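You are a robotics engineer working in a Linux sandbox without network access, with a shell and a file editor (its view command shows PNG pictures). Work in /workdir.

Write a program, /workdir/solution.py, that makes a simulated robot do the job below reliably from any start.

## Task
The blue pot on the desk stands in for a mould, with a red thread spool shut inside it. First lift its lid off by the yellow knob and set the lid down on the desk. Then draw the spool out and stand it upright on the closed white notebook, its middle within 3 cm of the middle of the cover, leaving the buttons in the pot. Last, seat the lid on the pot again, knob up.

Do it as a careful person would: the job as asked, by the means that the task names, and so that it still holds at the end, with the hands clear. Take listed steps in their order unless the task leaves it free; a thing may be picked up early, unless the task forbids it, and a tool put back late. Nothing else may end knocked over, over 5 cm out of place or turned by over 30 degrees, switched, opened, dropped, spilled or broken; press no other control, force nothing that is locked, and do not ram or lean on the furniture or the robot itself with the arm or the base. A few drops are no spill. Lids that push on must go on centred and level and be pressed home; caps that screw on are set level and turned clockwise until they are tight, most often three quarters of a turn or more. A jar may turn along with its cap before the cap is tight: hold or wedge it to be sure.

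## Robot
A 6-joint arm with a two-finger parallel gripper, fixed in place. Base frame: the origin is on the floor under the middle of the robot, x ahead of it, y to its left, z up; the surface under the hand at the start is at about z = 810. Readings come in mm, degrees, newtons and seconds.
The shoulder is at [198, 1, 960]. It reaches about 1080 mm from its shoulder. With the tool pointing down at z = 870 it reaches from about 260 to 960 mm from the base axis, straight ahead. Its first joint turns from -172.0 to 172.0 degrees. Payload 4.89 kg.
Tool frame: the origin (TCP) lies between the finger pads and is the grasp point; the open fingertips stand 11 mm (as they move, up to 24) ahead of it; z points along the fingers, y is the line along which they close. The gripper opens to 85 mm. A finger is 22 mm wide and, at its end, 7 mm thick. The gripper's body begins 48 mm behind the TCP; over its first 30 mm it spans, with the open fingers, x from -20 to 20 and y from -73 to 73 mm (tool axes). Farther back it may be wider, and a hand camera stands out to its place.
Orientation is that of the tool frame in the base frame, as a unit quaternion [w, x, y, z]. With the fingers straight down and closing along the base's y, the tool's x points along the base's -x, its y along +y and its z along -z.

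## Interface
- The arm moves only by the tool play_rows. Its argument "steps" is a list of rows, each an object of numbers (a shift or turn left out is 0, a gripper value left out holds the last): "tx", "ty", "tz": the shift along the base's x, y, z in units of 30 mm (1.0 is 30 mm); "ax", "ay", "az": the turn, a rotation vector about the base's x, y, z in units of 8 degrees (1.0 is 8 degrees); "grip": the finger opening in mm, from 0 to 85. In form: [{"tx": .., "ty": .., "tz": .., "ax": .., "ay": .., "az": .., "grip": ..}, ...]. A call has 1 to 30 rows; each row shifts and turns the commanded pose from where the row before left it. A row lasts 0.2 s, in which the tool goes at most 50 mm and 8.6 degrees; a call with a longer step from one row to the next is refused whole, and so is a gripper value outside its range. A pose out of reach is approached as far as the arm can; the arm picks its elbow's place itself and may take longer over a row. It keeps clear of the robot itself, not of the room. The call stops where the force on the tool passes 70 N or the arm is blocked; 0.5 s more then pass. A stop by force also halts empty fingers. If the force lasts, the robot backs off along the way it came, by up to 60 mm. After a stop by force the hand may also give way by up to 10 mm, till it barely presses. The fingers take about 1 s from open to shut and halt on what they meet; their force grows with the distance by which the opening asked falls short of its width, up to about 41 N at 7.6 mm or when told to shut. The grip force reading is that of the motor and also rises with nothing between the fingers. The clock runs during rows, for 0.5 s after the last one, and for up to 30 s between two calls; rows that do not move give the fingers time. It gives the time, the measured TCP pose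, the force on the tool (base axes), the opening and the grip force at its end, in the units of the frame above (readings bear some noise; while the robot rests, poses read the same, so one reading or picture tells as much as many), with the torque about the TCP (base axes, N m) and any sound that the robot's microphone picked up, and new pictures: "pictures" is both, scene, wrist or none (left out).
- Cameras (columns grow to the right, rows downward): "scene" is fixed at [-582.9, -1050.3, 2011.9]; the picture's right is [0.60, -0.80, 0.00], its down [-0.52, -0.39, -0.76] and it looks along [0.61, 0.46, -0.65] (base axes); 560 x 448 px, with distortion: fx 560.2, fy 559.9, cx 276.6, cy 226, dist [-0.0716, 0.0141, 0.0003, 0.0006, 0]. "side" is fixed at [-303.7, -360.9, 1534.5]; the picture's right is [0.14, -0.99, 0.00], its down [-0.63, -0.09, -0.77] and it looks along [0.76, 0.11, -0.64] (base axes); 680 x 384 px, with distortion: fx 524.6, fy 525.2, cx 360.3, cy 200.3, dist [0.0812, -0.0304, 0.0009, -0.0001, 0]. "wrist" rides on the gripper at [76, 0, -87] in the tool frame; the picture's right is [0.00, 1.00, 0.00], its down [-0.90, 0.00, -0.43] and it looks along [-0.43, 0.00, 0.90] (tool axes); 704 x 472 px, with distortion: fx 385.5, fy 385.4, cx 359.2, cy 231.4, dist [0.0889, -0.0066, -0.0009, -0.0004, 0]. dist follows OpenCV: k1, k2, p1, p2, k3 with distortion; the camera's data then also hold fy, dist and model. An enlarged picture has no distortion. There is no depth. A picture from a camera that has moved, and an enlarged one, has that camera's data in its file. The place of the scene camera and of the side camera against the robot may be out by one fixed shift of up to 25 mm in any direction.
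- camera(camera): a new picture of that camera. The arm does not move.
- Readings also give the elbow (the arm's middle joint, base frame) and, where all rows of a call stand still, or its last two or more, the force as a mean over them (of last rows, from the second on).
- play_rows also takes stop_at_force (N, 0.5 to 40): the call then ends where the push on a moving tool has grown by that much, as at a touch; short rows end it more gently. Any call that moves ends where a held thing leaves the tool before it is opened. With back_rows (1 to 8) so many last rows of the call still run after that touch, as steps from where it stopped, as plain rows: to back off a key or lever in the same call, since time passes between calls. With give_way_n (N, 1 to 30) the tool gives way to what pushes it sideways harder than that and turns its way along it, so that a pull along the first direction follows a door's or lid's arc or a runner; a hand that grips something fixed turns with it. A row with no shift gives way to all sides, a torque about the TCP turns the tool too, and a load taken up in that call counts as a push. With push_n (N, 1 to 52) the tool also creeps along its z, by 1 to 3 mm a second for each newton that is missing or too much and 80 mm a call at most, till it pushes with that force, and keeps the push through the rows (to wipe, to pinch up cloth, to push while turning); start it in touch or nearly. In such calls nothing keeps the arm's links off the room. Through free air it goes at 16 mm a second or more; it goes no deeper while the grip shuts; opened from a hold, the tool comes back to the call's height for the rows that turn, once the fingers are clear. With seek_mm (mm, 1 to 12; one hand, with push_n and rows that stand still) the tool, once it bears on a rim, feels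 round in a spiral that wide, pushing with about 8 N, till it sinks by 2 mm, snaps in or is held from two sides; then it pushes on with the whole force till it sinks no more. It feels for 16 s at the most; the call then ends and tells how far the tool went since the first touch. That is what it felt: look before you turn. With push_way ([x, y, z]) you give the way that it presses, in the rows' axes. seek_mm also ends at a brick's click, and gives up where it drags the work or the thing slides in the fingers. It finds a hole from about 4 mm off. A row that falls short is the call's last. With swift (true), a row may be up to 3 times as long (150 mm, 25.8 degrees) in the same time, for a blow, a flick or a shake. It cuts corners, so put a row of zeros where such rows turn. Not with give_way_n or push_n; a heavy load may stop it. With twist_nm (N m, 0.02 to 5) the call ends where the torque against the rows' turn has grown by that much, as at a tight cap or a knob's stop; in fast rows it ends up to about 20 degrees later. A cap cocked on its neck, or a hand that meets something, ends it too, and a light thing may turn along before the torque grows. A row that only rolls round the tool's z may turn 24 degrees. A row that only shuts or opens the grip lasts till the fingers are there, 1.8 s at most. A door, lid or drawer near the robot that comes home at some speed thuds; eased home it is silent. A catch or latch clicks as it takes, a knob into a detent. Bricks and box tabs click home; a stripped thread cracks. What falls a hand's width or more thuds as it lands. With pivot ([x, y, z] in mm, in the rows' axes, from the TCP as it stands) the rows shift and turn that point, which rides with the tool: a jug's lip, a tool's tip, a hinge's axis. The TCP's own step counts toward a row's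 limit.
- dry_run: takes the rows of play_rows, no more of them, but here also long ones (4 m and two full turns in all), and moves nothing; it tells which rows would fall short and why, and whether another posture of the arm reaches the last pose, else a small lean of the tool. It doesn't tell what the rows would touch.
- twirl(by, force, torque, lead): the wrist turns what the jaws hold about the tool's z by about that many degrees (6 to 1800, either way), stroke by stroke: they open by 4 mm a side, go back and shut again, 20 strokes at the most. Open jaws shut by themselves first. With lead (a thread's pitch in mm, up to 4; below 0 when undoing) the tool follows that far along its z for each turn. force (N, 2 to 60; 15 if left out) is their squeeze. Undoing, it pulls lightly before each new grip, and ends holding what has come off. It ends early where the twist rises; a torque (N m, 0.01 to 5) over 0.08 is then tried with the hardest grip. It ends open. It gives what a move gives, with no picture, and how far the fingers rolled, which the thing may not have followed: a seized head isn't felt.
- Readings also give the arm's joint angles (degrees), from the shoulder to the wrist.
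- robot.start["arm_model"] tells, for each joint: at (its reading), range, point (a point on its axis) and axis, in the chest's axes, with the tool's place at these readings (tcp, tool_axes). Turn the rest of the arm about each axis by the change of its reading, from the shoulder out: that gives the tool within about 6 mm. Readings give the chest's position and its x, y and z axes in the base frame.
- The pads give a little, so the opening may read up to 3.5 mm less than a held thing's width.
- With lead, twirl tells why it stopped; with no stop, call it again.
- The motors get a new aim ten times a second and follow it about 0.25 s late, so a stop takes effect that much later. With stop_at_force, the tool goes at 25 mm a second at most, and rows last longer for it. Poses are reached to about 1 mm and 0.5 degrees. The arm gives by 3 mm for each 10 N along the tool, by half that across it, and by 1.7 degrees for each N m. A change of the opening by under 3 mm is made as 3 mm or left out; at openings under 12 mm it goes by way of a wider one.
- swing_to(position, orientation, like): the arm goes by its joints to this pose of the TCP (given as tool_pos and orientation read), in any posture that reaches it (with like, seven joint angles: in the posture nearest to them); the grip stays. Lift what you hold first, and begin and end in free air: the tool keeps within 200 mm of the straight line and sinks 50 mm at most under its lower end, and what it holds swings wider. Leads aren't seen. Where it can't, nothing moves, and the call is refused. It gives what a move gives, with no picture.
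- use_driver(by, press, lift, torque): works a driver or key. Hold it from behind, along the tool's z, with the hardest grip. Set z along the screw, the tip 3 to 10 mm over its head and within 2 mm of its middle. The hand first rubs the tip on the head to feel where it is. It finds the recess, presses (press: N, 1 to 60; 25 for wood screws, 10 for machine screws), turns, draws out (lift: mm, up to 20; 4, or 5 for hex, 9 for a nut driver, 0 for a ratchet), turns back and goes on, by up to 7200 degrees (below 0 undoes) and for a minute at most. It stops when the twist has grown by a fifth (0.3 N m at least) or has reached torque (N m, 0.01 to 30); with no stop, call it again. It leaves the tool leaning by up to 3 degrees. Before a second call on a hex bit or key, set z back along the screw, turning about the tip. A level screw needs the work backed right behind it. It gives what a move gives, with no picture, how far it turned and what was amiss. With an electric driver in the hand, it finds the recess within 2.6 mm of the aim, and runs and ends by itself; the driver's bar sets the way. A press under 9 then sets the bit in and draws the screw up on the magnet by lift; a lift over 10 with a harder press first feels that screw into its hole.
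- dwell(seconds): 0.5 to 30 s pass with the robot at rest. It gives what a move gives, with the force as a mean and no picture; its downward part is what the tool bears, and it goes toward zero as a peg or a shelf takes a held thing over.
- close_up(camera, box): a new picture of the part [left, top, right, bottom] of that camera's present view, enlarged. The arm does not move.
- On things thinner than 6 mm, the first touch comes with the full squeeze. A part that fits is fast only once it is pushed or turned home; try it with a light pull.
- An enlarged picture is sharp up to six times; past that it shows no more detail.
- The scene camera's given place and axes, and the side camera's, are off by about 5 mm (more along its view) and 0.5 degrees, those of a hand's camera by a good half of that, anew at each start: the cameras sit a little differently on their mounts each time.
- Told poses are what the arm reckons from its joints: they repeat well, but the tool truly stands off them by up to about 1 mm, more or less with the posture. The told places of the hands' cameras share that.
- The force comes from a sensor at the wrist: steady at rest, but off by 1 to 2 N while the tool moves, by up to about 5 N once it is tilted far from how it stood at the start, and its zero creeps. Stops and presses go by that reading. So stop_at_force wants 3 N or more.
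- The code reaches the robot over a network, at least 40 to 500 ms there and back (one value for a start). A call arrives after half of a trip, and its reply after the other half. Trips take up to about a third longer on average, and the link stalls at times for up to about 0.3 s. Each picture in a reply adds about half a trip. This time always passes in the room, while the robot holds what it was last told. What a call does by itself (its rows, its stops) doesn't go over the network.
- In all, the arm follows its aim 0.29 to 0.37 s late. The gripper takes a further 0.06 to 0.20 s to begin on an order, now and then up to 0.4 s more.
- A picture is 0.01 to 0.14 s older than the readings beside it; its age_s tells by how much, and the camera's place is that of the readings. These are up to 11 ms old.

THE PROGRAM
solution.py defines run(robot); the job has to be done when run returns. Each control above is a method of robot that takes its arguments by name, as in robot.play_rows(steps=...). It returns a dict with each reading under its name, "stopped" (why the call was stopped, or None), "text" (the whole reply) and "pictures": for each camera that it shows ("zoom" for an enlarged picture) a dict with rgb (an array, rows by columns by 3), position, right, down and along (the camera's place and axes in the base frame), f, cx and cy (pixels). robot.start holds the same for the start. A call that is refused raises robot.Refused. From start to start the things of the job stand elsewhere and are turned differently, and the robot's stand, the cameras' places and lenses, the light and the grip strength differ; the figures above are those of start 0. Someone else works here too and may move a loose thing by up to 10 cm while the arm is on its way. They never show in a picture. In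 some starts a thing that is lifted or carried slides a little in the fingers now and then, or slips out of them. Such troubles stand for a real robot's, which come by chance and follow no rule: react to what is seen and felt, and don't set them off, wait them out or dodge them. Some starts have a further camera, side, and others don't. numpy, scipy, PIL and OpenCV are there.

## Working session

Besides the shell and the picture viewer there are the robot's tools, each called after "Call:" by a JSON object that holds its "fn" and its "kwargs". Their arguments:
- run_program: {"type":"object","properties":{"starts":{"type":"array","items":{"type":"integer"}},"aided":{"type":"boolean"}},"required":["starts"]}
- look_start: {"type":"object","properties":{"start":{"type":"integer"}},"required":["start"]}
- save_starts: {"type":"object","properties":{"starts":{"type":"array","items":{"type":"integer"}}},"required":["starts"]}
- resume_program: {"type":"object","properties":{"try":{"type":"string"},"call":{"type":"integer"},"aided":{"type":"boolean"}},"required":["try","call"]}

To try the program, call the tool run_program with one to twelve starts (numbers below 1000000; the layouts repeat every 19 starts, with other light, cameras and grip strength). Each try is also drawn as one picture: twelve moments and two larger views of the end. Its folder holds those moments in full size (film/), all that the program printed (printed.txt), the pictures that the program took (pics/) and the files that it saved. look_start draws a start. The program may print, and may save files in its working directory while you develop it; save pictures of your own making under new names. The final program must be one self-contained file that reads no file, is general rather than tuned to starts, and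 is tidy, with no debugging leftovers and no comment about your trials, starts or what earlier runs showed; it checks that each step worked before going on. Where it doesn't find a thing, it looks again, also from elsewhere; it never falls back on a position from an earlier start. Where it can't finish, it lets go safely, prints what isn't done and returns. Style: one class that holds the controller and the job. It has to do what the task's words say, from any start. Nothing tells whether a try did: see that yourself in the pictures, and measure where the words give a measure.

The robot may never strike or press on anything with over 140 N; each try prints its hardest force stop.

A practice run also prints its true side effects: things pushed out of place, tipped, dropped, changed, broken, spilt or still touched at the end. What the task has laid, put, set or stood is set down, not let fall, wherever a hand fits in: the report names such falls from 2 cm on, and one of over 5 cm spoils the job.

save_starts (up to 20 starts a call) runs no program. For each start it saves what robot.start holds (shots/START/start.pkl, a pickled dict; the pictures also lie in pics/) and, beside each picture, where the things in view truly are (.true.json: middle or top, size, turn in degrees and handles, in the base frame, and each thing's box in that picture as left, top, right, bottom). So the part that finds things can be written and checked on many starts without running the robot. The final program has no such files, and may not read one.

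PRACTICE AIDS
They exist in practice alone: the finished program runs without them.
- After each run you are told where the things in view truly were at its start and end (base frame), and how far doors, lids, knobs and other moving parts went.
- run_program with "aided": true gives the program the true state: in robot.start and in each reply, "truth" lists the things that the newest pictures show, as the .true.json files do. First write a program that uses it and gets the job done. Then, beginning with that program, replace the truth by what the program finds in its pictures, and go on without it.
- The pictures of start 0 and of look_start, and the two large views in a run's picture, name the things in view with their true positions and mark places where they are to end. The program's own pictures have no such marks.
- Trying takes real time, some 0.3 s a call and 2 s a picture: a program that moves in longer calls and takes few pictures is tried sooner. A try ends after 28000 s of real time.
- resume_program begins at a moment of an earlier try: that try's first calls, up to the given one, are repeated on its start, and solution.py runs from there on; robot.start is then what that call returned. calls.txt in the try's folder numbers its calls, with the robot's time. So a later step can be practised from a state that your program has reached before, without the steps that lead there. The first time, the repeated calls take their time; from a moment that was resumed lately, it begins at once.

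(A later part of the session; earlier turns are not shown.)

Call:
{"fn": "run_program", "kwargs": {"starts": [2001,2002,2003,2004,2005,2006,2007,2008,2009,2010,2012,2014]}}

```text
start 2001: the program ran to its end; ended at 147 s after 71 calls; force stops 0; side effects: none; picture: runs/032_start2001/film.png
truly, at the start (base frame, mm): pot lid middle [444.0, -390.0, 960.0], turned -135.0 degrees; wall desk top top [619.0, -124.0, 810.0], turned -135.0 degrees; notebook middle [396.0, -279.0, 819.0], turned -67.0 degrees; pot middle [444.0, -390.0, 875.0], turned -135.0 degrees; crumpled tissue middle [284.0, -432.0, 957.0], turned -125.0 degrees; crumpled tissue middle [314.0, -499.0, 945.0], turned -161.0 degrees; crumpled tissue middle [307.0, -457.0, 904.0], turned -131.0 degrees; water bottle middle [505.0, -372.0, 1491.0], turned -75.0 degrees; desk bin middle [296.0, -463.0, 882.0], turned -127.0 degrees; notebook cover middle [397.0, -282.0, 828.0], turned to -0.0 degrees (shut 0.0, open 170.0); crumpled tissue middle [297.0, -461.0, 847.0], turned -135.0 degrees; remote plus key middle [325.0, -230.0, 829.0], slid to -0.0 (shut 0.0, open 2.0); remote power key middle [338.0, -211.0, 829.0], slid to -0.0 (shut 0.0, open 2.0); remote minus key middle [314.0, -212.0, 829.0], slid to -0.0 (shut 0.0, open 2.0); remote control middle [331.0, -215.0, 819.0], turned -60.0 degrees; swab box lid middle [455.0, -80.0, 837.0], turned -147.0 degrees
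truly, at the end (base frame, mm): pot lid middle [444.0, -389.0, 960.0], turned -135.0 degrees; wall desk top top [619.0, -124.0, 810.0], turned -135.0 degrees; thread spool middle [396.0, -280.0, 850.0], turned -141.0 degrees; notebook middle [396.0, -279.0, 819.0], turned -67.0 degrees; pot middle [445.0, -390.0, 875.0], turned -135.0 degrees; crumpled tissue middle [284.0, -432.0, 957.0], turned -125.0 degrees; crumpled tissue middle [307.0, -457.0, 904.0], turned -131.0 degrees; crumpled tissue middle [314.0, -499.0, 945.0], turned -161.0 degrees; remote plus key middle [325.0, -230.0, 829.0], slid to -0.0 (shut 0.0, open 2.0); notebook cover middle [397.0, -282.0, 828.0], turned to -0.0 degrees (shut 0.0, open 170.0); remote minus key middle [314.0, -212.0, 829.0], slid to -0.0 (shut 0.0, open 2.0); remote power key middle [338.0, -211.0, 829.0], slid to -0.0 (shut 0.0, open 2.0); desk bin middle [296.0, -463.0, 882.0], turned -127.0 degrees; remote control middle [331.0, -215.0, 819.0], turned -60.0 degrees; swab box lid middle [455.0, -80.0, 837.0], turned -147.0 degrees; right desk drawer middle [360.0, -266.0, 707.0], slid to 0.0 (shut 0.0, open 290.0)
truly, parts that move: notebook cover turns from 0 (shut) to 170 (open) degrees: -0 at the start, -0 to -0 on the way, -0 at the end; remote plus key slides from 0 (shut) to 2 (open) mm: -0 at the start, -0 to -0 on the way, -0 at the end; remote power key slides from 0 (shut) to 2 (open) mm: -0 at the start, -0 to -0 on the way, -0 at the end; remote minus key slides from 0 (shut) to 2 (open) mm: -0 at the start, -0 to -0 on the way, -0 at the end; right desk drawer slides from 0 (shut) to 290 (open) mm: 0 at the start, 0 to 0 on the way, 0 at the end; light switch turns from -5 (shut) to 5 (open) degrees: 5 at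 the start, 5 to 5 on the way, 5 at the end; left desk drawer slides from 0 (shut) to 290 (open) mm: 0 at the start, 0 to 0 on the way, 0 at the end
Done: the spool stands on the notebook and the lid is seated.

start 2002: the program ran to its end; ended at 157 s after 72 calls; force stops 0; side effects: none; picture: runs/032_start2002/film.png
truly, at the start (base frame, mm): pot lid middle [409.0, -426.0, 960.0], turned -135.0 degrees; wall desk top top [583.0, -159.0, 810.0], turned -135.0 degrees; notebook middle [360.0, -315.0, 819.0], turned -67.0 degrees; pot middle [409.0, -426.0, 875.0], turned -135.0 degrees; swab box lid middle [419.0, -115.0, 837.0], turned -147.0 degrees; swab box middle [419.0, -115.0, 822.0], turned -147.0 degrees; lip balm middle [511.0, -180.0, 817.0], turned -147.0 degrees; water bottle middle [470.0, -407.0, 1491.0], turned -75.0 degrees; remote power key middle [302.0, -246.0, 829.0], slid to -0.0 (shut 0.0, open 2.0); notebook cover middle [361.0, -317.0, 828.0], turned to -0.0 degrees (shut 0.0, open 170.0); remote minus key middle [279.0, -248.0, 829.0], slid to -0.0 (shut 0.0, open 2.0); remote plus key middle [290.0, -266.0, 829.0], slid to -0.0 (shut 0.0, open 2.0); remote control middle [296.0, -250.0, 819.0], turned -60.0 degrees; crumpled tissue middle [248.0, -468.0, 957.0], turned -125.0 degrees; mid-length used cotton swab middle [631.0, 19.0, 812.0], turned -19.0 degrees
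truly, at the end (base frame, mm): pot lid middle [409.0, -425.0, 960.0], turned -134.0 degrees; wall desk top top [583.0, -159.0, 810.0], turned -135.0 degrees; thread spool middle [361.0, -315.0, 850.0], turned -142.0 degrees; notebook middle [360.0, -315.0, 819.0], turned -67.0 degrees; pot middle [409.0, -426.0, 875.0], turned -135.0 degrees; crumpled tissue middle [248.0, -468.0, 957.0], turned -125.0 degrees; crumpled tissue middle [272.0, -493.0, 904.0], turned -131.0 degrees; crumpled tissue middle [279.0, -535.0, 945.0], turned -161.0 degrees; remote plus key middle [290.0, -266.0, 829.0], slid to -0.0 (shut 0.0, open 2.0); notebook cover middle [361.0, -317.0, 828.0], turned to -0.0 degrees (shut 0.0, open 170.0); remote minus key middle [279.0, -248.0, 829.0], slid to -0.0 (shut 0.0, open 2.0); remote power key middle [302.0, -246.0, 829.0], slid to -0.0 (shut 0.0, open 2.0); remote control middle [296.0, -250.0, 819.0], turned -60.0 degrees; desk bin middle [261.0, -499.0, 882.0], turned -127.0 degrees; crumpled tissue middle [261.0, -497.0, 847.0], turned -135.0 degrees; swab box lid middle [419.0, -115.0, 837.0], turned -147.0 degrees
truly, parts that move: remote power key slides from 0 (shut) to 2 (open) mm: -0 at the start, -0 to -0 on the way, -0 at the end; notebook cover turns from 0 (shut) to 170 (open) degrees: -0 at the start, -0 to -0 on the way, -0 at the end; remote minus key slides from 0 (shut) to 2 (open) mm: -0 at the start, -0 to -0 on the way, -0 at the end; remote plus key slides from 0 (shut) to 2 (open) mm: -0 at the start, -0 to -0 on the way, -0 at the end
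Done: the spool stands on the notebook and the lid is seated.

start 2003: the program ran to its end; ended at 179 s after 72 calls; force stops 0; side effects: none; picture: runs/032_start2003/film.png
truly, at the start (base frame, mm): pot lid middle [515.0, -390.0, 960.0], turned -135.0 degrees; wall desk top top [689.0, -124.0, 810.0], turned -135.0 degrees; notebook middle [467.0, -279.0, 819.0], turned -67.0 degrees; pot middle [515.0, -390.0, 875.0], turned -135.0 degrees; swab box lid middle [525.0, -80.0, 837.0], turned -147.0 degrees; swab box middle [525.0, -80.0, 822.0], turned -147.0 degrees; short used cotton swab middle [716.0, 112.0, 812.0], turned -116.0 degrees; mid-length used cotton swab middle [738.0, 55.0, 812.0], turned -19.0 degrees; lip balm middle [617.0, -144.0, 817.0], turned -147.0 degrees
truly, at the end (base frame, mm): pot lid middle [514.0, -390.0, 960.0], turned -135.0 degrees; wall desk top top [689.0, -124.0, 810.0], turned -135.0 degrees; thread spool middle [467.0, -280.0, 850.0], turned -142.0 degrees; notebook middle [467.0, -279.0, 819.0], turned -67.0 degrees; pot middle [515.0, -390.0, 875.0], turned -135.0 degrees; crumpled tissue middle [354.0, -432.0, 957.0], turned -125.0 degrees; crumpled tissue middle [378.0, -457.0, 904.0], turned -131.0 degrees; crumpled tissue middle [385.0, -499.0, 945.0], turned -161.0 degrees; remote plus key middle [396.0, -230.0, 829.0], slid to -0.0 (shut 0.0, open 2.0); notebook cover middle [468.0, -282.0, 828.0], turned to -0.0 degrees (shut 0.0, open 170.0); remote minus key middle [385.0, -212.0, 829.0], slid to -0.0 (shut 0.0, open 2.0); remote power key middle [409.0, -211.0, 829.0], slid to -0.0 (shut 0.0, open 2.0); desk bin middle [367.0, -463.0, 882.0], turned -127.0 degrees; remote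 control middle [402.0, -215.0, 819.0], turned -60.0 degrees; crumpled tissue middle [367.0, -461.0, 847.0], turned -135.0 degrees; swab box lid middle [525.0, -80.0, 837.0], turned -147.0 degrees
truly, parts that move: notebook cover turns from 0 (shut) to 170 (open) degrees: -0 at the start, -0 to -0 on the way, -0 at the end; remote plus key slides from 0 (shut) to 2 (open) mm: -0 at the start, -0 to -0 on the way, -0 at the end; remote power key slides from 0 (shut) to 2 (open) mm: -0 at the start, -0 to -0 on the way, -0 at the end; remote minus key slides from 0 (shut) to 2 (open) mm: -0 at the start, -0 to -0 on the way, -0 at the end; right desk drawer slides from 0 (shut) to 290 (open) mm: 0 at the start, 0 to 0 on the way, 0 at the end; left desk drawer slides from 0 (shut) to 290 (open) mm: 0 at the start, 0 to 0 on the way, 0 at the end
Done: the spool stands on the notebook and the lid is seated.

start 2004: the program ran to its end; ended at 185 s after 74 calls; force stops 0; side effects: none; picture: runs/032_start2004/film.png
truly, at the start (base frame, mm): pot lid middle [444.0, -390.0, 960.0], turned -135.0 degrees; wall desk top top [619.0, -124.0, 810.0], turned -135.0 degrees; notebook middle [396.0, -279.0, 819.0], turned -67.0 degrees; pot middle [444.0, -390.0, 875.0], turned -135.0 degrees; swab box lid middle [455.0, -80.0, 837.0], turned -147.0 degrees; swab box middle [455.0, -80.0, 822.0], turned -147.0 degrees; short used cotton swab middle [645.0, 112.0, 812.0], turned -116.0 degrees; mid-length used cotton swab middle [667.0, 55.0, 812.0], turned -19.0 degrees; lip balm middle [546.0, -144.0, 817.0], turned -147.0 degrees; short used cotton swab middle [739.0, 97.0, 812.0], turned -107.0 degrees; light switch middle [925.0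, -122.0, 1193.0], turned to 5.0 degrees (shut -5.0, open 5.0); long used cotton swab middle [760.0, 118.0, 812.0], turned -99.0 degrees
truly, at the end (base frame, mm): pot lid middle [443.0, -390.0, 960.0], turned -134.0 degrees; wall desk top top [619.0, -124.0, 810.0], turned -135.0 degrees; thread spool middle [396.0, -281.0, 850.0], turned -141.0 degrees; notebook middle [396.0, -279.0, 819.0], turned -67.0 degrees; pot middle [444.0, -390.0, 875.0], turned -135.0 degrees; crumpled tissue middle [284.0, -432.0, 957.0], turned -125.0 degrees; crumpled tissue middle [307.0, -457.0, 904.0], turned -131.0 degrees; crumpled tissue middle [314.0, -499.0, 945.0], turned -161.0 degrees; remote plus key middle [325.0, -230.0, 829.0], slid to -0.0 (shut 0.0, open 2.0); notebook cover middle [397.0, -282.0, 828.0], turned to -0.0 degrees (shut 0.0, open 170.0); remote minus key middle [314.0, -212.0, 829.0], slid to -0.0 (shut 0.0, open 2.0); remote power key middle [338.0, -211.0, 829.0], slid to -0.0 (shut 0.0, open 2.0); desk bin middle [296.0, -463.0, 882.0], turned -127.0 degrees; remote control middle [331.0, -215.0, 819.0], turned -60.0 degrees; crumpled tissue middle [297.0, -461.0, 847.0], turned -135.0 degrees; swab box lid middle [455.0, -80.0, 837.0], turned -147.0 degrees
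truly, parts that move: light switch turns from -5 (shut) to 5 (open) degrees: 5 at the start, 5 to 5 on the way, 5 at the end; notebook cover turns from 0 (shut) to 170 (open) degrees: -0 at the start, -0 to -0 on the way, -0 at the end; remote plus key slides from 0 (shut) to 2 (open) mm: -0 at the start, -0 to -0 on the way, -0 at the end; remote power key slides from 0 (shut) to 2 (open) mm: -0 at the start, -0 to -0 on the way, -0 at the end; remote minus key slides from 0 (shut) to 2 (open) mm: -0 at the start, -0 to -0 on the way, -0 at the end; right desk drawer slides from 0 (shut) to 290 (open) mm: 0 at the start, 0 to 0 on the way, 0 at the end; left desk drawer slides from 0 (shut) to 290 (open) mm: 0 at the start, 0 to 0 on the way, 0 at the end
Done: the spool stands on the notebook and the lid is seated.

start 2005: the program ran to its end; ended at 145 s after 71 calls; force stops 0; side effects: none; picture: runs/032_start2005/film.png
truly, at the start (base frame, mm): pot lid middle [409.0, -426.0, 960.0], turned -135.0 degrees; wall desk top top [583.0, -159.0, 810.0], turned -135.0 degrees; notebook middle [360.0, -315.0, 819.0], turned -67.0 degrees; pot middle [409.0, -426.0, 875.0], turned -135.0 degrees; swab box lid middle [419.0, -115.0, 837.0], turned -147.0 degrees; lip balm middle [511.0, -180.0, 817.0], turned -147.0 degrees; notebook cover middle [361.0, -317.0, 828.0], turned to -0.0 degrees (shut 0.0, open 170.0); swab box middle [419.0, -115.0, 822.0], turned -147.0 degrees; remote power key middle [303.0, -246.0, 829.0], slid to -0.0 (shut 0.0, open 2.0); remote plus key middle [290.0, -266.0, 829.0], slid to -0.0 (shut 0.0, open 2.0); remote minus key middle [279.0, -248.0, 829.0], slid to -0.0 (shut 0.0, open 2.0); remote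 control middle [296.0, -250.0, 819.0], turned -60.0 degrees; crumpled tissue middle [248.0, -468.0, 957.0], turned -125.0 degrees; water bottle middle [470.0, -407.0, 1491.0], turned -75.0 degrees; crumpled tissue middle [272.0, -492.0, 904.0], turned -131.0 degrees; crumpled tissue middle [279.0, -535.0, 945.0], turned -161.0 degrees
truly, at the end (base frame, mm): pot lid middle [409.0, -426.0, 960.0], turned -135.0 degrees; wall desk top top [583.0, -159.0, 810.0], turned -135.0 degrees; thread spool middle [361.0, -316.0, 850.0], turned -138.0 degrees; notebook middle [360.0, -315.0, 819.0], turned -67.0 degrees; pot middle [409.0, -426.0, 875.0], turned -135.0 degrees; crumpled tissue middle [248.0, -468.0, 957.0], turned -125.0 degrees; crumpled tissue middle [272.0, -492.0, 904.0], turned -131.0 degrees; crumpled tissue middle [279.0, -535.0, 945.0], turned -161.0 degrees; notebook cover middle [361.0, -317.0, 828.0], turned to -0.0 degrees (shut 0.0, open 170.0); remote plus key middle [290.0, -266.0, 829.0], slid to -0.0 (shut 0.0, open 2.0); remote power key middle [303.0, -246.0, 829.0], slid to -0.0 (shut 0.0, open 2.0); remote minus key middle [279.0, -248.0, 829.0], slid to -0.0 (shut 0.0, open 2.0); desk bin middle [261.0, -498.0, 882.0], turned -127.0 degrees; remote control middle [296.0, -250.0, 819.0], turned -60.0 degrees; crumpled tissue middle [261.0, -497.0, 847.0], turned -135.0 degrees; swab box lid middle [419.0, -115.0, 837.0], turned -147.0 degrees
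truly, parts that move: notebook cover turns from 0 (shut) to 170 (open) degrees: -0 at the start, -0 to -0 on the way, -0 at the end; remote power key slides from 0 (shut) to 2 (open) mm: -0 at the start, -0 to -0 on the way, -0 at the end; remote plus key slides from 0 (shut) to 2 (open) mm: -0 at the start, -0 to -0 on the way, -0 at the end; remote minus key slides from 0 (shut) to 2 (open) mm: -0 at the start, -0 to -0 on the way, -0 at the end; right desk drawer slides from 0 (shut) to 290 (open) mm: 0 at the start, 0 to 0 on the way, 0 at the end; left desk drawer slides from 0 (shut) to 290 (open) mm: 0 at the start, 0 to 0 on the way, 0 at the end
Done: the spool stands on the notebook and the lid is seated.

start 2006: the program ran to its end; ended at 150 s after 71 calls; force stops 0; side effects: none; picture: runs/032_start2006/film.png
truly, at the start (base frame, mm): pot lid middle [515.0, -390.0, 960.0], turned -135.0 degrees; wall desk top top [689.0, -124.0, 810.0], turned -135.0 degrees; notebook middle [467.0, -279.0, 819.0], turned -67.0 degrees; pot middle [515.0, -390.0, 875.0], turned -135.0 degrees; crumpled tissue middle [354.0, -432.0, 957.0], turned -125.0 degrees; crumpled tissue middle [385.0, -499.0, 945.0], turned -161.0 degrees; crumpled tissue middle [378.0, -457.0, 904.0], turned -131.0 degrees; desk bin middle [367.0, -463.0, 882.0], turned -127.0 degrees; crumpled tissue middle [367.0, -461.0, 847.0], turned -135.0 degrees; water bottle middle [576.0, -372.0, 1491.0], turned -75.0 degrees; remote plus key middle [396.0, -230.0, 829.0], slid to -0.0 (shut 0.0, open 2.0); notebook cover middle [468.0, -282.0, 828.0], turned to -0.0 degrees (shut 0.0, open 170.0); remote minus key middle [385.0, -212.0, 829.0], slid to -0.0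 (shut 0.0, open 2.0); remote power key middle [409.0, -211.0, 829.0], slid to -0.0 (shut 0.0, open 2.0); remote control middle [402.0, -215.0, 819.0], turned -60.0 degrees
truly, at the end (base frame, mm): pot lid middle [516.0, -389.0, 960.0], turned -135.0 degrees; wall desk top top [689.0, -124.0, 810.0], turned -135.0 degrees; thread spool middle [464.0, -279.0, 850.0], turned -141.0 degrees; notebook middle [467.0, -279.0, 819.0], turned -67.0 degrees; pot middle [515.0, -390.0, 875.0], turned -135.0 degrees; crumpled tissue middle [354.0, -432.0, 957.0], turned -125.0 degrees; crumpled tissue middle [378.0, -457.0, 904.0], turned -131.0 degrees; crumpled tissue middle [385.0, -499.0, 945.0], turned -161.0 degrees; remote plus key middle [396.0, -230.0, 829.0], slid to -0.0 (shut 0.0, open 2.0); notebook cover middle [468.0, -282.0, 828.0], turned to -0.0 degrees (shut 0.0, open 170.0); remote minus key middle [385.0, -212.0, 829.0], slid to -0.0 (shut 0.0, open 2.0); remote power key middle [409.0, -211.0, 829.0], slid to -0.0 (shut 0.0, open 2.0); remote control middle [402.0, -215.0, 819.0], turned -60.0 degrees; desk bin middle [367.0, -463.0, 882.0], turned -127.0 degrees; swab box lid middle [525.0, -80.0, 837.0], turned -147.0 degrees; swab box middle [525.0, -80.0, 822.0], turned -147.0 degrees
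truly, parts that move: remote plus key slides from 0 (shut) to 2 (open) mm: -0 at the start, -0 to -0 on the way, -0 at the end; notebook cover turns from 0 (shut) to 170 (open) degrees: -0 at the start, -0 to -0 on the way, -0 at the end; remote minus key slides from 0 (shut) to 2 (open) mm: -0 at the start, -0 to -0 on the way, -0 at the end; remote power key slides from 0 (shut) to 2 (open) mm: -0 at the start, -0 to -0 on the way, -0 at the end; right desk drawer slides from 0 (shut) to 290 (open) mm: 0 at the start, 0 to 0 on the way, 0 at the end; left desk drawer slides from 0 (shut) to 290 (open) mm: 0 at the start, 0 to 0 on the way, 0 at the end
Done: the spool stands on the notebook and the lid is seated.

start 2007: the program ran to its end; ended at 221 s after 99 calls; force stops 0; side effects: none; picture: runs/032_start2007/film.png
truly, at the start (base frame, mm): pot lid middle [444.0, -390.0, 960.0], turned -135.0 degrees; wall desk top top [619.0, -124.0, 810.0], turned -135.0 degrees; notebook middle [396.0, -279.0, 819.0], turned -67.0 degrees; pot middle [444.0, -390.0, 875.0], turned -135.0 degrees; swab box lid middle [455.0, -80.0, 837.0], turned -147.0 degrees; short used cotton swab middle [645.0, 112.0, 812.0], turned -116.0 degrees; mid-length used cotton swab middle [667.0, 55.0, 812.0], turned -19.0 degrees; swab box middle [455.0, -80.0, 822.0], turned -147.0 degrees; lip balm middle [546.0, -144.0, 817.0], turned -147.0 degrees; short used cotton swab middle [739.0, 97.0, 812.0], turned -107.0 degrees; long used cotton swab middle [760.0, 118.0, 812.0], turned -99.0 degrees; phone charger middle [834.0, 20.0, 825.0], turned -141.0 degrees; remote power key middle [338.0, -211.0, 829.0], slid to -0.0 (shut 0.0, open 2.0); left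 desk drawer middle [721.0, 78.0, 699.0], slid to 0.0 (shut 0.0, open 290.0)
truly, at the end (base frame, mm): pot lid middle [445.0, -389.0, 960.0], turned -131.0 degrees; wall desk top top [619.0, -124.0, 810.0], turned -135.0 degrees; thread spool middle [397.0, -278.0, 850.0], turned -107.0 degrees; notebook middle [396.0, -279.0, 819.0], turned -67.0 degrees; pot middle [445.0, -390.0, 875.0], turned -135.0 degrees; crumpled tissue middle [284.0, -432.0, 957.0], turned -125.0 degrees; crumpled tissue middle [307.0, -457.0, 904.0], turned -131.0 degrees; remote plus key middle [325.0, -230.0, 829.0], slid to -0.0 (shut 0.0, open 2.0); crumpled tissue middle [314.0, -499.0, 945.0], turned -161.0 degrees; notebook cover middle [397.0, -282.0, 828.0], turned to -0.0 degrees (shut 0.0, open 170.0); remote minus key middle [314.0, -212.0, 829.0], slid to -0.0 (shut 0.0, open 2.0); remote power key middle [338.0, -211.0, 829.0], slid to -0.0 (shut 0.0, open 2.0); remote control middle [331.0, -215.0, 819.0], turned -60.0 degrees; desk bin middle [296.0, -463.0, 882.0], turned -127.0 degrees; swab box lid middle [455.0, -80.0, 837.0], turned -147.0 degrees; swab box middle [455.0, -80.0, 822.0], turned -147.0 degrees
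truly, parts that move: remote power key slides from 0 (shut) to 2 (open) mm: -0 at the start, -0 to -0 on the way, -0 at the end; left desk drawer slides from 0 (shut) to 290 (open) mm: 0 at the start, 0 to 0 on the way, 0 at the end; notebook cover turns from 0 (shut) to 170 (open) degrees: -0 at the start, -0 to -0 on the way, -0 at the end; remote plus key slides from 0 (shut) to 2 (open) mm: -0 at the start, -0 to -0 on the way, -0 at the end; right desk drawer slides from 0 (shut) to 290 (open) mm: 0 at the start, 0 to 0 on the way, 0 at the end; remote minus key slides from 0 (shut) to 2 (open) mm: -0 at the start, -0 to -0 on the way, -0 at the end
stand spool: a move ended early (stopped in row 11: the held thing left the tool; the commanded pose is now the measured one)
Done: the spool stands on the notebook and the lid is seated.

start 2008: the program ran to its end; ended at 151 s after 71 calls; force stops 0; side effects: none; picture: runs/032_start2008/film.png
truly, at the start (base frame, mm): pot lid middle [409.0, -426.0, 960.0], turned -135.0 degrees; wall desk top top [583.0, -159.0, 810.0], turned -135.0 degrees; notebook middle [360.0, -315.0, 819.0], turned -67.0 degrees; pot middle [409.0, -426.0, 875.0], turned -135.0 degrees; crumpled tissue middle [248.0, -468.0, 957.0], turned -125.0 degrees; water bottle middle [470.0, -407.0, 1491.0], turned -75.0 degrees; notebook cover middle [361.0, -317.0, 828.0], turned to -0.0 degrees (shut 0.0, open 170.0); remote power key middle [302.0, -246.0, 829.0], slid to -0.0 (shut 0.0, open 2.0); remote plus key middle [290.0, -266.0, 829.0], slid to -0.0 (shut 0.0, open 2.0); crumpled tissue middle [279.0, -535.0, 945.0], turned -161.0 degrees; remote minus key middle [279.0, -248.0, 829.0], slid to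 -0.0 (shut 0.0, open 2.0); crumpled tissue middle [272.0, -493.0, 904.0], turned -131.0 degrees; remote control middle [296.0, -250.0, 819.0], turned -60.0 degrees; swab box lid middle [419.0, -115.0, 837.0], turned -147.0 degrees; lip balm middle [511.0, -180.0, 817.0], turned -147.0 degrees; desk bin middle [261.0, -499.0, 882.0], turned -127.0 degrees
truly, at the end (base frame, mm): pot lid middle [409.0, -426.0, 960.0], turned -138.0 degrees; wall desk top top [583.0, -159.0, 810.0], turned -135.0 degrees; thread spool middle [360.0, -315.0, 850.0], turned -138.0 degrees; notebook middle [360.0, -315.0, 819.0], turned -67.0 degrees; pot middle [408.0, -425.0, 875.0], turned -135.0 degrees; crumpled tissue middle [248.0, -468.0, 957.0], turned -125.0 degrees; crumpled tissue middle [272.0, -493.0, 904.0], turned -131.0 degrees; crumpled tissue middle [279.0, -535.0, 945.0], turned -161.0 degrees; remote plus key middle [290.0, -266.0, 829.0], slid to -0.0 (shut 0.0, open 2.0); notebook cover middle [361.0, -317.0, 828.0], turned to -0.0 degrees (shut 0.0, open 170.0); remote minus key middle [279.0, -248.0, 829.0], slid to -0.0 (shut 0.0, open 2.0); remote power key middle [302.0, -246.0, 829.0], slid to -0.0 (shut 0.0, open 2.0); desk bin middle [261.0, -499.0, 882.0], turned -127.0 degrees; remote control middle [296.0, -250.0, 819.0], turned -60.0 degrees; crumpled tissue middle [261.0, -497.0, 847.0], turned -135.0 degrees; swab box lid middle [419.0, -115.0, 837.0], turned -147.0 degrees
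truly, parts that move: notebook cover turns from 0 (shut) to 170 (open) degrees: -0 at the start, -0 to -0 on the way, -0 at the end; remote power key slides from 0 (shut) to 2 (open) mm: -0 at the start, -0 to -0 on the way, -0 at the end; remote plus key slides from 0 (shut) to 2 (open) mm: -0 at the start, -0 to -0 on the way, -0 at the end; remote minus key slides from 0 (shut) to 2 (open) mm: -0 at the start, -0 to -0 on the way, -0 at the end
Done: the spool stands on the notebook and the lid is seated.

start 2009: the program ran to its end; ended at 150 s after 73 calls; force stops 0; side effects: none; picture: runs/032_start2009/film.png
truly, at the start (base frame, mm): pot lid middle [515.0, -390.0, 960.0], turned -135.0 degrees; wall desk top top [689.0, -124.0, 810.0], turned -135.0 degrees; notebook middle [467.0, -279.0, 819.0], turned -67.0 degrees; pot middle [515.0, -390.0, 875.0], turned -135.0 degrees; crumpled tissue middle [354.0, -432.0, 957.0], turned -125.0 degrees; crumpled tissue middle [385.0, -499.0, 945.0], turned -161.0 degrees; crumpled tissue middle [378.0, -457.0, 904.0], turned -131.0 degrees; remote plus key middle [396.0, -230.0, 829.0], slid to -0.0 (shut 0.0, open 2.0); desk bin middle [367.0, -463.0, 882.0], turned -127.0 degrees; notebook cover middle [468.0, -282.0, 828.0], turned to -0.0 degrees (shut 0.0, open 170.0); remote power key middle [409.0, -211.0, 829.0], slid to -0.0 (shut 0.0, open 2.0); remote minus key middle [385.0, -212.0, 829.0], slid to -0.0 (shut 0.0, open 2.0); remote control middle [402.0, -215.0, 819.0], turned -60.0 degrees; water bottle middle [576.0, -372.0, 1491.0], turned -75.0 degrees; crumpled tissue middle [367.0, -461.0, 847.0], turned -135.0 degrees; swab box lid middle [525.0, -80.0, 837.0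], turned -147.0 degrees
truly, at the end (base frame, mm): pot lid middle [514.0, -389.0, 960.0], turned -135.0 degrees; wall desk top top [689.0, -124.0, 810.0], turned -135.0 degrees; thread spool middle [466.0, -279.0, 850.0], turned -122.0 degrees; notebook middle [467.0, -279.0, 819.0], turned -67.0 degrees; pot middle [514.0, -389.0, 875.0], turned -135.0 degrees; crumpled tissue middle [354.0, -432.0, 957.0], turned -125.0 degrees; crumpled tissue middle [378.0, -457.0, 904.0], turned -131.0 degrees; crumpled tissue middle [385.0, -499.0, 945.0], turned -161.0 degrees; remote plus key middle [396.0, -230.0, 829.0], slid to -0.0 (shut 0.0, open 2.0); notebook cover middle [468.0, -282.0, 828.0], turned to -0.0 degrees (shut 0.0, open 170.0); remote minus key middle [385.0, -212.0, 829.0], slid to -0.0 (shut 0.0, open 2.0); remote power key middle [409.0, -211.0, 829.0], slid to -0.0 (shut 0.0, open 2.0); remote control middle [402.0, -215.0, 819.0], turned -60.0 degrees; desk bin middle [367.0, -463.0, 882.0], turned -127.0 degrees; crumpled tissue middle [367.0, -461.0, 847.0], turned -135.0 degrees; swab box lid middle [525.0, -80.0, 837.0], turned -147.0 degrees
truly, parts that move: remote plus key slides from 0 (shut) to 2 (open) mm: -0 at the start, -0 to -0 on the way, -0 at the end; notebook cover turns from 0 (shut) to 170 (open) degrees: -0 at the start, -0 to -0 on the way, -0 at the end; remote power key slides from 0 (shut) to 2 (open) mm: -0 at the start, -0 to -0 on the way, -0 at the end; remote minus key slides from 0 (shut) to 2 (open) mm: -0 at the start, -0 to -0 on the way, -0 at the end; right desk drawer slides from 0 (shut) to 290 (open) mm: 0 at the start, 0 to 0 on the way, 0 at the end; left desk drawer slides from 0 (shut) to 290 (open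) mm: 0 at the start, 0 to 0 on the way, 0 at the end
Done: the spool stands on the notebook and the lid is seated.

start 2010: the program ran to its end; ended at 170 s after 71 calls; force stops 0; side effects: none; picture: runs/032_start2010/film.png
truly, at the start (base frame, mm): pot lid middle [444.0, -390.0, 960.0], turned -135.0 degrees; wall desk top top [619.0, -124.0, 810.0], turned -135.0 degrees; notebook middle [396.0, -280.0, 819.0], turned -67.0 degrees; pot middle [444.0, -390.0, 875.0], turned -135.0 degrees; crumpled tissue middle [283.0, -433.0, 957.0], turned -125.0 degrees; notebook cover middle [397.0, -282.0, 828.0], turned to -0.0 degrees (shut 0.0, open 170.0); remote plus key middle [325.0, -231.0, 829.0], slid to -0.0 (shut 0.0, open 2.0); remote power key middle [338.0, -211.0, 829.0], slid to -0.0 (shut 0.0, open 2.0); remote minus key middle [314.0, -212.0, 829.0], slid to -0.0 (shut 0.0, open 2.0); remote control middle [331.0, -215.0, 819.0], turned -60.0 degrees; crumpled tissue middle [307.0, -457.0, 904.0], turned -131.0 degrees; crumpled tissue middle [314.0, -500.0, 945.0], turned -161.0 degrees; desk bin middle [296.0, -463.0, 882.0], turned -127.0 degrees; swab box lid middle [455.0, -80.0, 837.0], turned -147.0 degrees; crumpled tissue middle [296.0, -462.0, 847.0], turned -135.0 degrees; lip balm middle [546.0, -144.0, 817.0], turned -147.0 degrees
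truly, at the end (base frame, mm): pot lid middle [443.0, -391.0, 960.0], turned -135.0 degrees; wall desk top top [619.0, -124.0, 810.0], turned -135.0 degrees; thread spool middle [396.0, -281.0, 850.0], turned -148.0 degrees; notebook middle [396.0, -280.0, 819.0], turned -67.0 degrees; pot middle [444.0, -390.0, 875.0], turned -135.0 degrees; crumpled tissue middle [283.0, -433.0, 957.0], turned -125.0 degrees; crumpled tissue middle [307.0, -457.0, 904.0], turned -131.0 degrees; crumpled tissue middle [314.0, -500.0, 945.0], turned -161.0 degrees; remote plus key middle [325.0, -231.0, 829.0], slid to -0.0 (shut 0.0, open 2.0); notebook cover middle [397.0, -282.0, 828.0], turned to -0.0 degrees (shut 0.0, open 170.0); remote minus key middle [314.0, -212.0, 829.0], slid to -0.0 (shut 0.0, open 2.0); remote power key middle [338.0, -211.0, 829.0], slid to -0.0 (shut 0.0, open 2.0); desk bin middle [296.0, -463.0, 882.0], turned -127.0 degrees; remote control middle [331.0, -215.0, 819.0], turned -60.0 degrees; crumpled tissue middle [296.0, -462.0, 847.0], turned -135.0 degrees; swab box lid middle [455.0, -80.0, 837.0], turned -147.0 degrees
truly, parts that move: notebook cover turns from 0 (shut) to 170 (open) degrees: -0 at the start, -0 to -0 on the way, -0 at the end; remote plus key slides from 0 (shut) to 2 (open) mm: -0 at the start, -0 to -0 on the way, -0 at the end; remote power key slides from 0 (shut) to 2 (open) mm: -0 at the start, -0 to -0 on the way, -0 at the end; remote minus key slides from 0 (shut) to 2 (open) mm: -0 at the start, -0 to -0 on the way, -0 at the end; right desk drawer slides from 0 (shut) to 290 (open) mm: 0 at the start, 0 to 0 on the way, 0 at the end; left desk drawer slides from 0 (shut) to 290 (open) mm: 0 at the start, 0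 to 0 on the way, 0 at the end
Done: the spool stands on the notebook and the lid is seated.

start 2012: the program ran to its end; ended at 155 s after 73 calls; force stops 0; side effects: none; picture: runs/032_start2012/film.png
truly, at the start (base frame, mm): pot lid middle [412.0, 740.0, 960.0], turned 0.0 degrees; wall desk top top [100.0, 675.0, 810.0], turned 0.0 degrees; notebook middle [368.0, 628.0, 819.0], turned 68.0 degrees; pot middle [412.0, 740.0, 875.0], turned 0.0 degrees; remote minus key middle [378.0, 522.0, 829.0], slid to -0.0 (shut 0.0, open 2.0); remote power key middle [360.0, 538.0, 829.0], slid to -0.0 (shut 0.0, open 2.0); remote plus key middle [383.0, 543.0, 829.0], slid to -0.0 (shut 0.0, open 2.0); remote control middle [368.0, 536.0, 819.0], turned 75.0 degrees
truly, at the end (base frame, mm): pot lid middle [411.0, 740.0, 960.0], turned 0.0 degrees; wall desk top top [100.0, 675.0, 810.0], turned 0.0 degrees; thread spool middle [368.0, 629.0, 850.0], turned -12.0 degrees; notebook middle [368.0, 628.0, 819.0], turned 68.0 degrees; pot middle [411.0, 741.0, 875.0], turned 0.0 degrees; crumpled tissue middle [555.0, 656.0, 957.0], turned 10.0 degrees; crumpled tissue middle [556.0, 690.0, 904.0], turned 4.0 degrees; crumpled tissue middle [581.0, 725.0, 945.0], turned -26.0 degrees; remote plus key middle [383.0, 543.0, 829.0], slid to -0.0 (shut 0.0, open 2.0); notebook cover middle [369.0, 630.0, 828.0], turned to -0.0 degrees (shut 0.0, open 170.0); remote minus key middle [378.0, 522.0, 829.0], slid to -0.0 (shut 0.0, open 2.0); remote power key middle [360.0, 538.0, 829.0], slid to -0.0 (shut 0.0, open 2.0); remote control middle [368.0, 536.0, 819.0], turned 75.0 degrees; desk bin middle [568.0, 687.0, 882.0], turned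 8.0 degrees; crumpled tissue middle [567.0, 686.0, 847.0], turned 0.0 degrees; swab box lid middle [185.0, 528.0, 837.0], turned -12.0 degrees
truly, parts that move: remote minus key slides from 0 (shut) to 2 (open) mm: -0 at the start, -0 to -0 on the way, -0 at the end; remote power key slides from 0 (shut) to 2 (open) mm: -0 at the start, -0 to -0 on the way, -0 at the end; remote plus key slides from 0 (shut) to 2 (open) mm: -0 at the start, -0 to -0 on the way, -0 at the end; notebook cover turns from 0 (shut) to 170 (open) degrees: -0 at the start, -0 to -0 on the way, -0 at the end
Done: the spool stands on the notebook and the lid is seated.

start 2014: the program ran to its end; ended at 146 s after 71 calls; force stops 0; side effects: none; picture: runs/032_start2014/film.png
truly, at the start (base frame, mm): pot lid middle [444.0, -390.0, 960.0], turned -135.0 degrees; wall desk top top [619.0, -124.0, 810.0], turned -135.0 degrees; notebook middle [538.0, -283.0, 819.0], turned -129.0 degrees; pot middle [444.0, -390.0, 875.0], turned -135.0 degrees; swab box lid middle [455.0, -80.0, 837.0], turned -147.0 degrees; remote power key middle [338.0, -211.0, 829.0], slid to -0.0 (shut 0.0, open 2.0); remote plus key middle [325.0, -230.0, 829.0], slid to -0.0 (shut 0.0, open 2.0); remote minus key middle [314.0, -212.0, 829.0], slid to -0.0 (shut 0.0, open 2.0); swab box middle [455.0, -80.0, 822.0], turned -147.0 degrees; remote control middle [331.0, -215.0, 819.0], turned -60.0 degrees; lip balm middle [546.0, -144.0, 817.0], turned -147.0 degrees; notebook cover middle [537.0, -285.0, 828.0], turned to -0.0 degrees (shut 0.0, open 170.0); crumpled tissue middle [284.0, -432.0, 957.0], turned -125.0 degrees; crumpled tissue middle [307.0, -457.0, 904.0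], turned -131.0 degrees; crumpled tissue middle [314.0, -499.0, 945.0], turned -161.0 degrees; desk bin middle [296.0, -463.0, 882.0], turned -127.0 degrees
truly, at the end (base frame, mm): pot lid middle [444.0, -390.0, 960.0], turned -136.0 degrees; wall desk top top [619.0, -124.0, 810.0], turned -135.0 degrees; thread spool middle [538.0, -284.0, 850.0], turned -137.0 degrees; notebook middle [538.0, -283.0, 819.0], turned -129.0 degrees; pot middle [444.0, -390.0, 875.0], turned -135.0 degrees; notebook cover middle [537.0, -285.0, 828.0], turned to -0.0 degrees (shut 0.0, open 170.0); crumpled tissue middle [284.0, -432.0, 957.0], turned -125.0 degrees; crumpled tissue middle [307.0, -457.0, 904.0], turned -131.0 degrees; crumpled tissue middle [314.0, -499.0, 945.0], turned -161.0 degrees; remote power key middle [338.0, -211.0, 829.0], slid to -0.0 (shut 0.0, open 2.0); remote plus key middle [325.0, -230.0, 829.0], slid to -0.0 (shut 0.0, open 2.0); remote control middle [331.0, -215.0, 819.0], turned -60.0 degrees; remote minus key middle [314.0, -212.0, 829.0], slid to -0.0 (shut 0.0, open 2.0); lip balm middle [546.0, -144.0, 817.0], turned -147.0 degrees; desk bin middle [296.0, -463.0, 882.0], turned -127.0 degrees; crumpled tissue middle [297.0, -461.0, 847.0], turned -135.0 degrees
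truly, parts that move: remote power key slides from 0 (shut) to 2 (open) mm: -0 at the start, -0 to -0 on the way, -0 at the end; remote plus key slides from 0 (shut) to 2 (open) mm: -0 at the start, -0 to -0 on the way, -0 at the end; remote minus key slides from 0 (shut) to 2 (open) mm: -0 at the start, -0 to -0 on the way, -0 at the end; notebook cover turns from 0 (shut) to 170 (open) degrees: -0 at the start, -0 to -0 on the way, -0 at the end; right desk drawer slides from 0 (shut) to 290 (open) mm: 0 at the start, 0 to 0 on the way, 0 at the end; left desk drawer slides from 0 (shut) to 290 (open) mm: 0 at the start, 0 to 0 on the way, 0 at the end
Done: the spool stands on the notebook and the lid is seated.
```

```bash
cd /workdir && cmp job.py solution.py && echo same && wc -l solution.py && ls runs | tail -20 && ls runs/032_start2007
```

```text
same
1148 solution.py
028_start131
028_start133
029_start104
029_start121
030_start116
030_start117
030_start131
031_start117
032_start2001
032_start2002
032_start2003
032_start2004
032_start2005
032_start2006
032_start2007
032_start2008
032_start2009
032_start2010
032_start2012
032_start2014
calls.txt
film
film.png
pics
printed.txt
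solution.py
```

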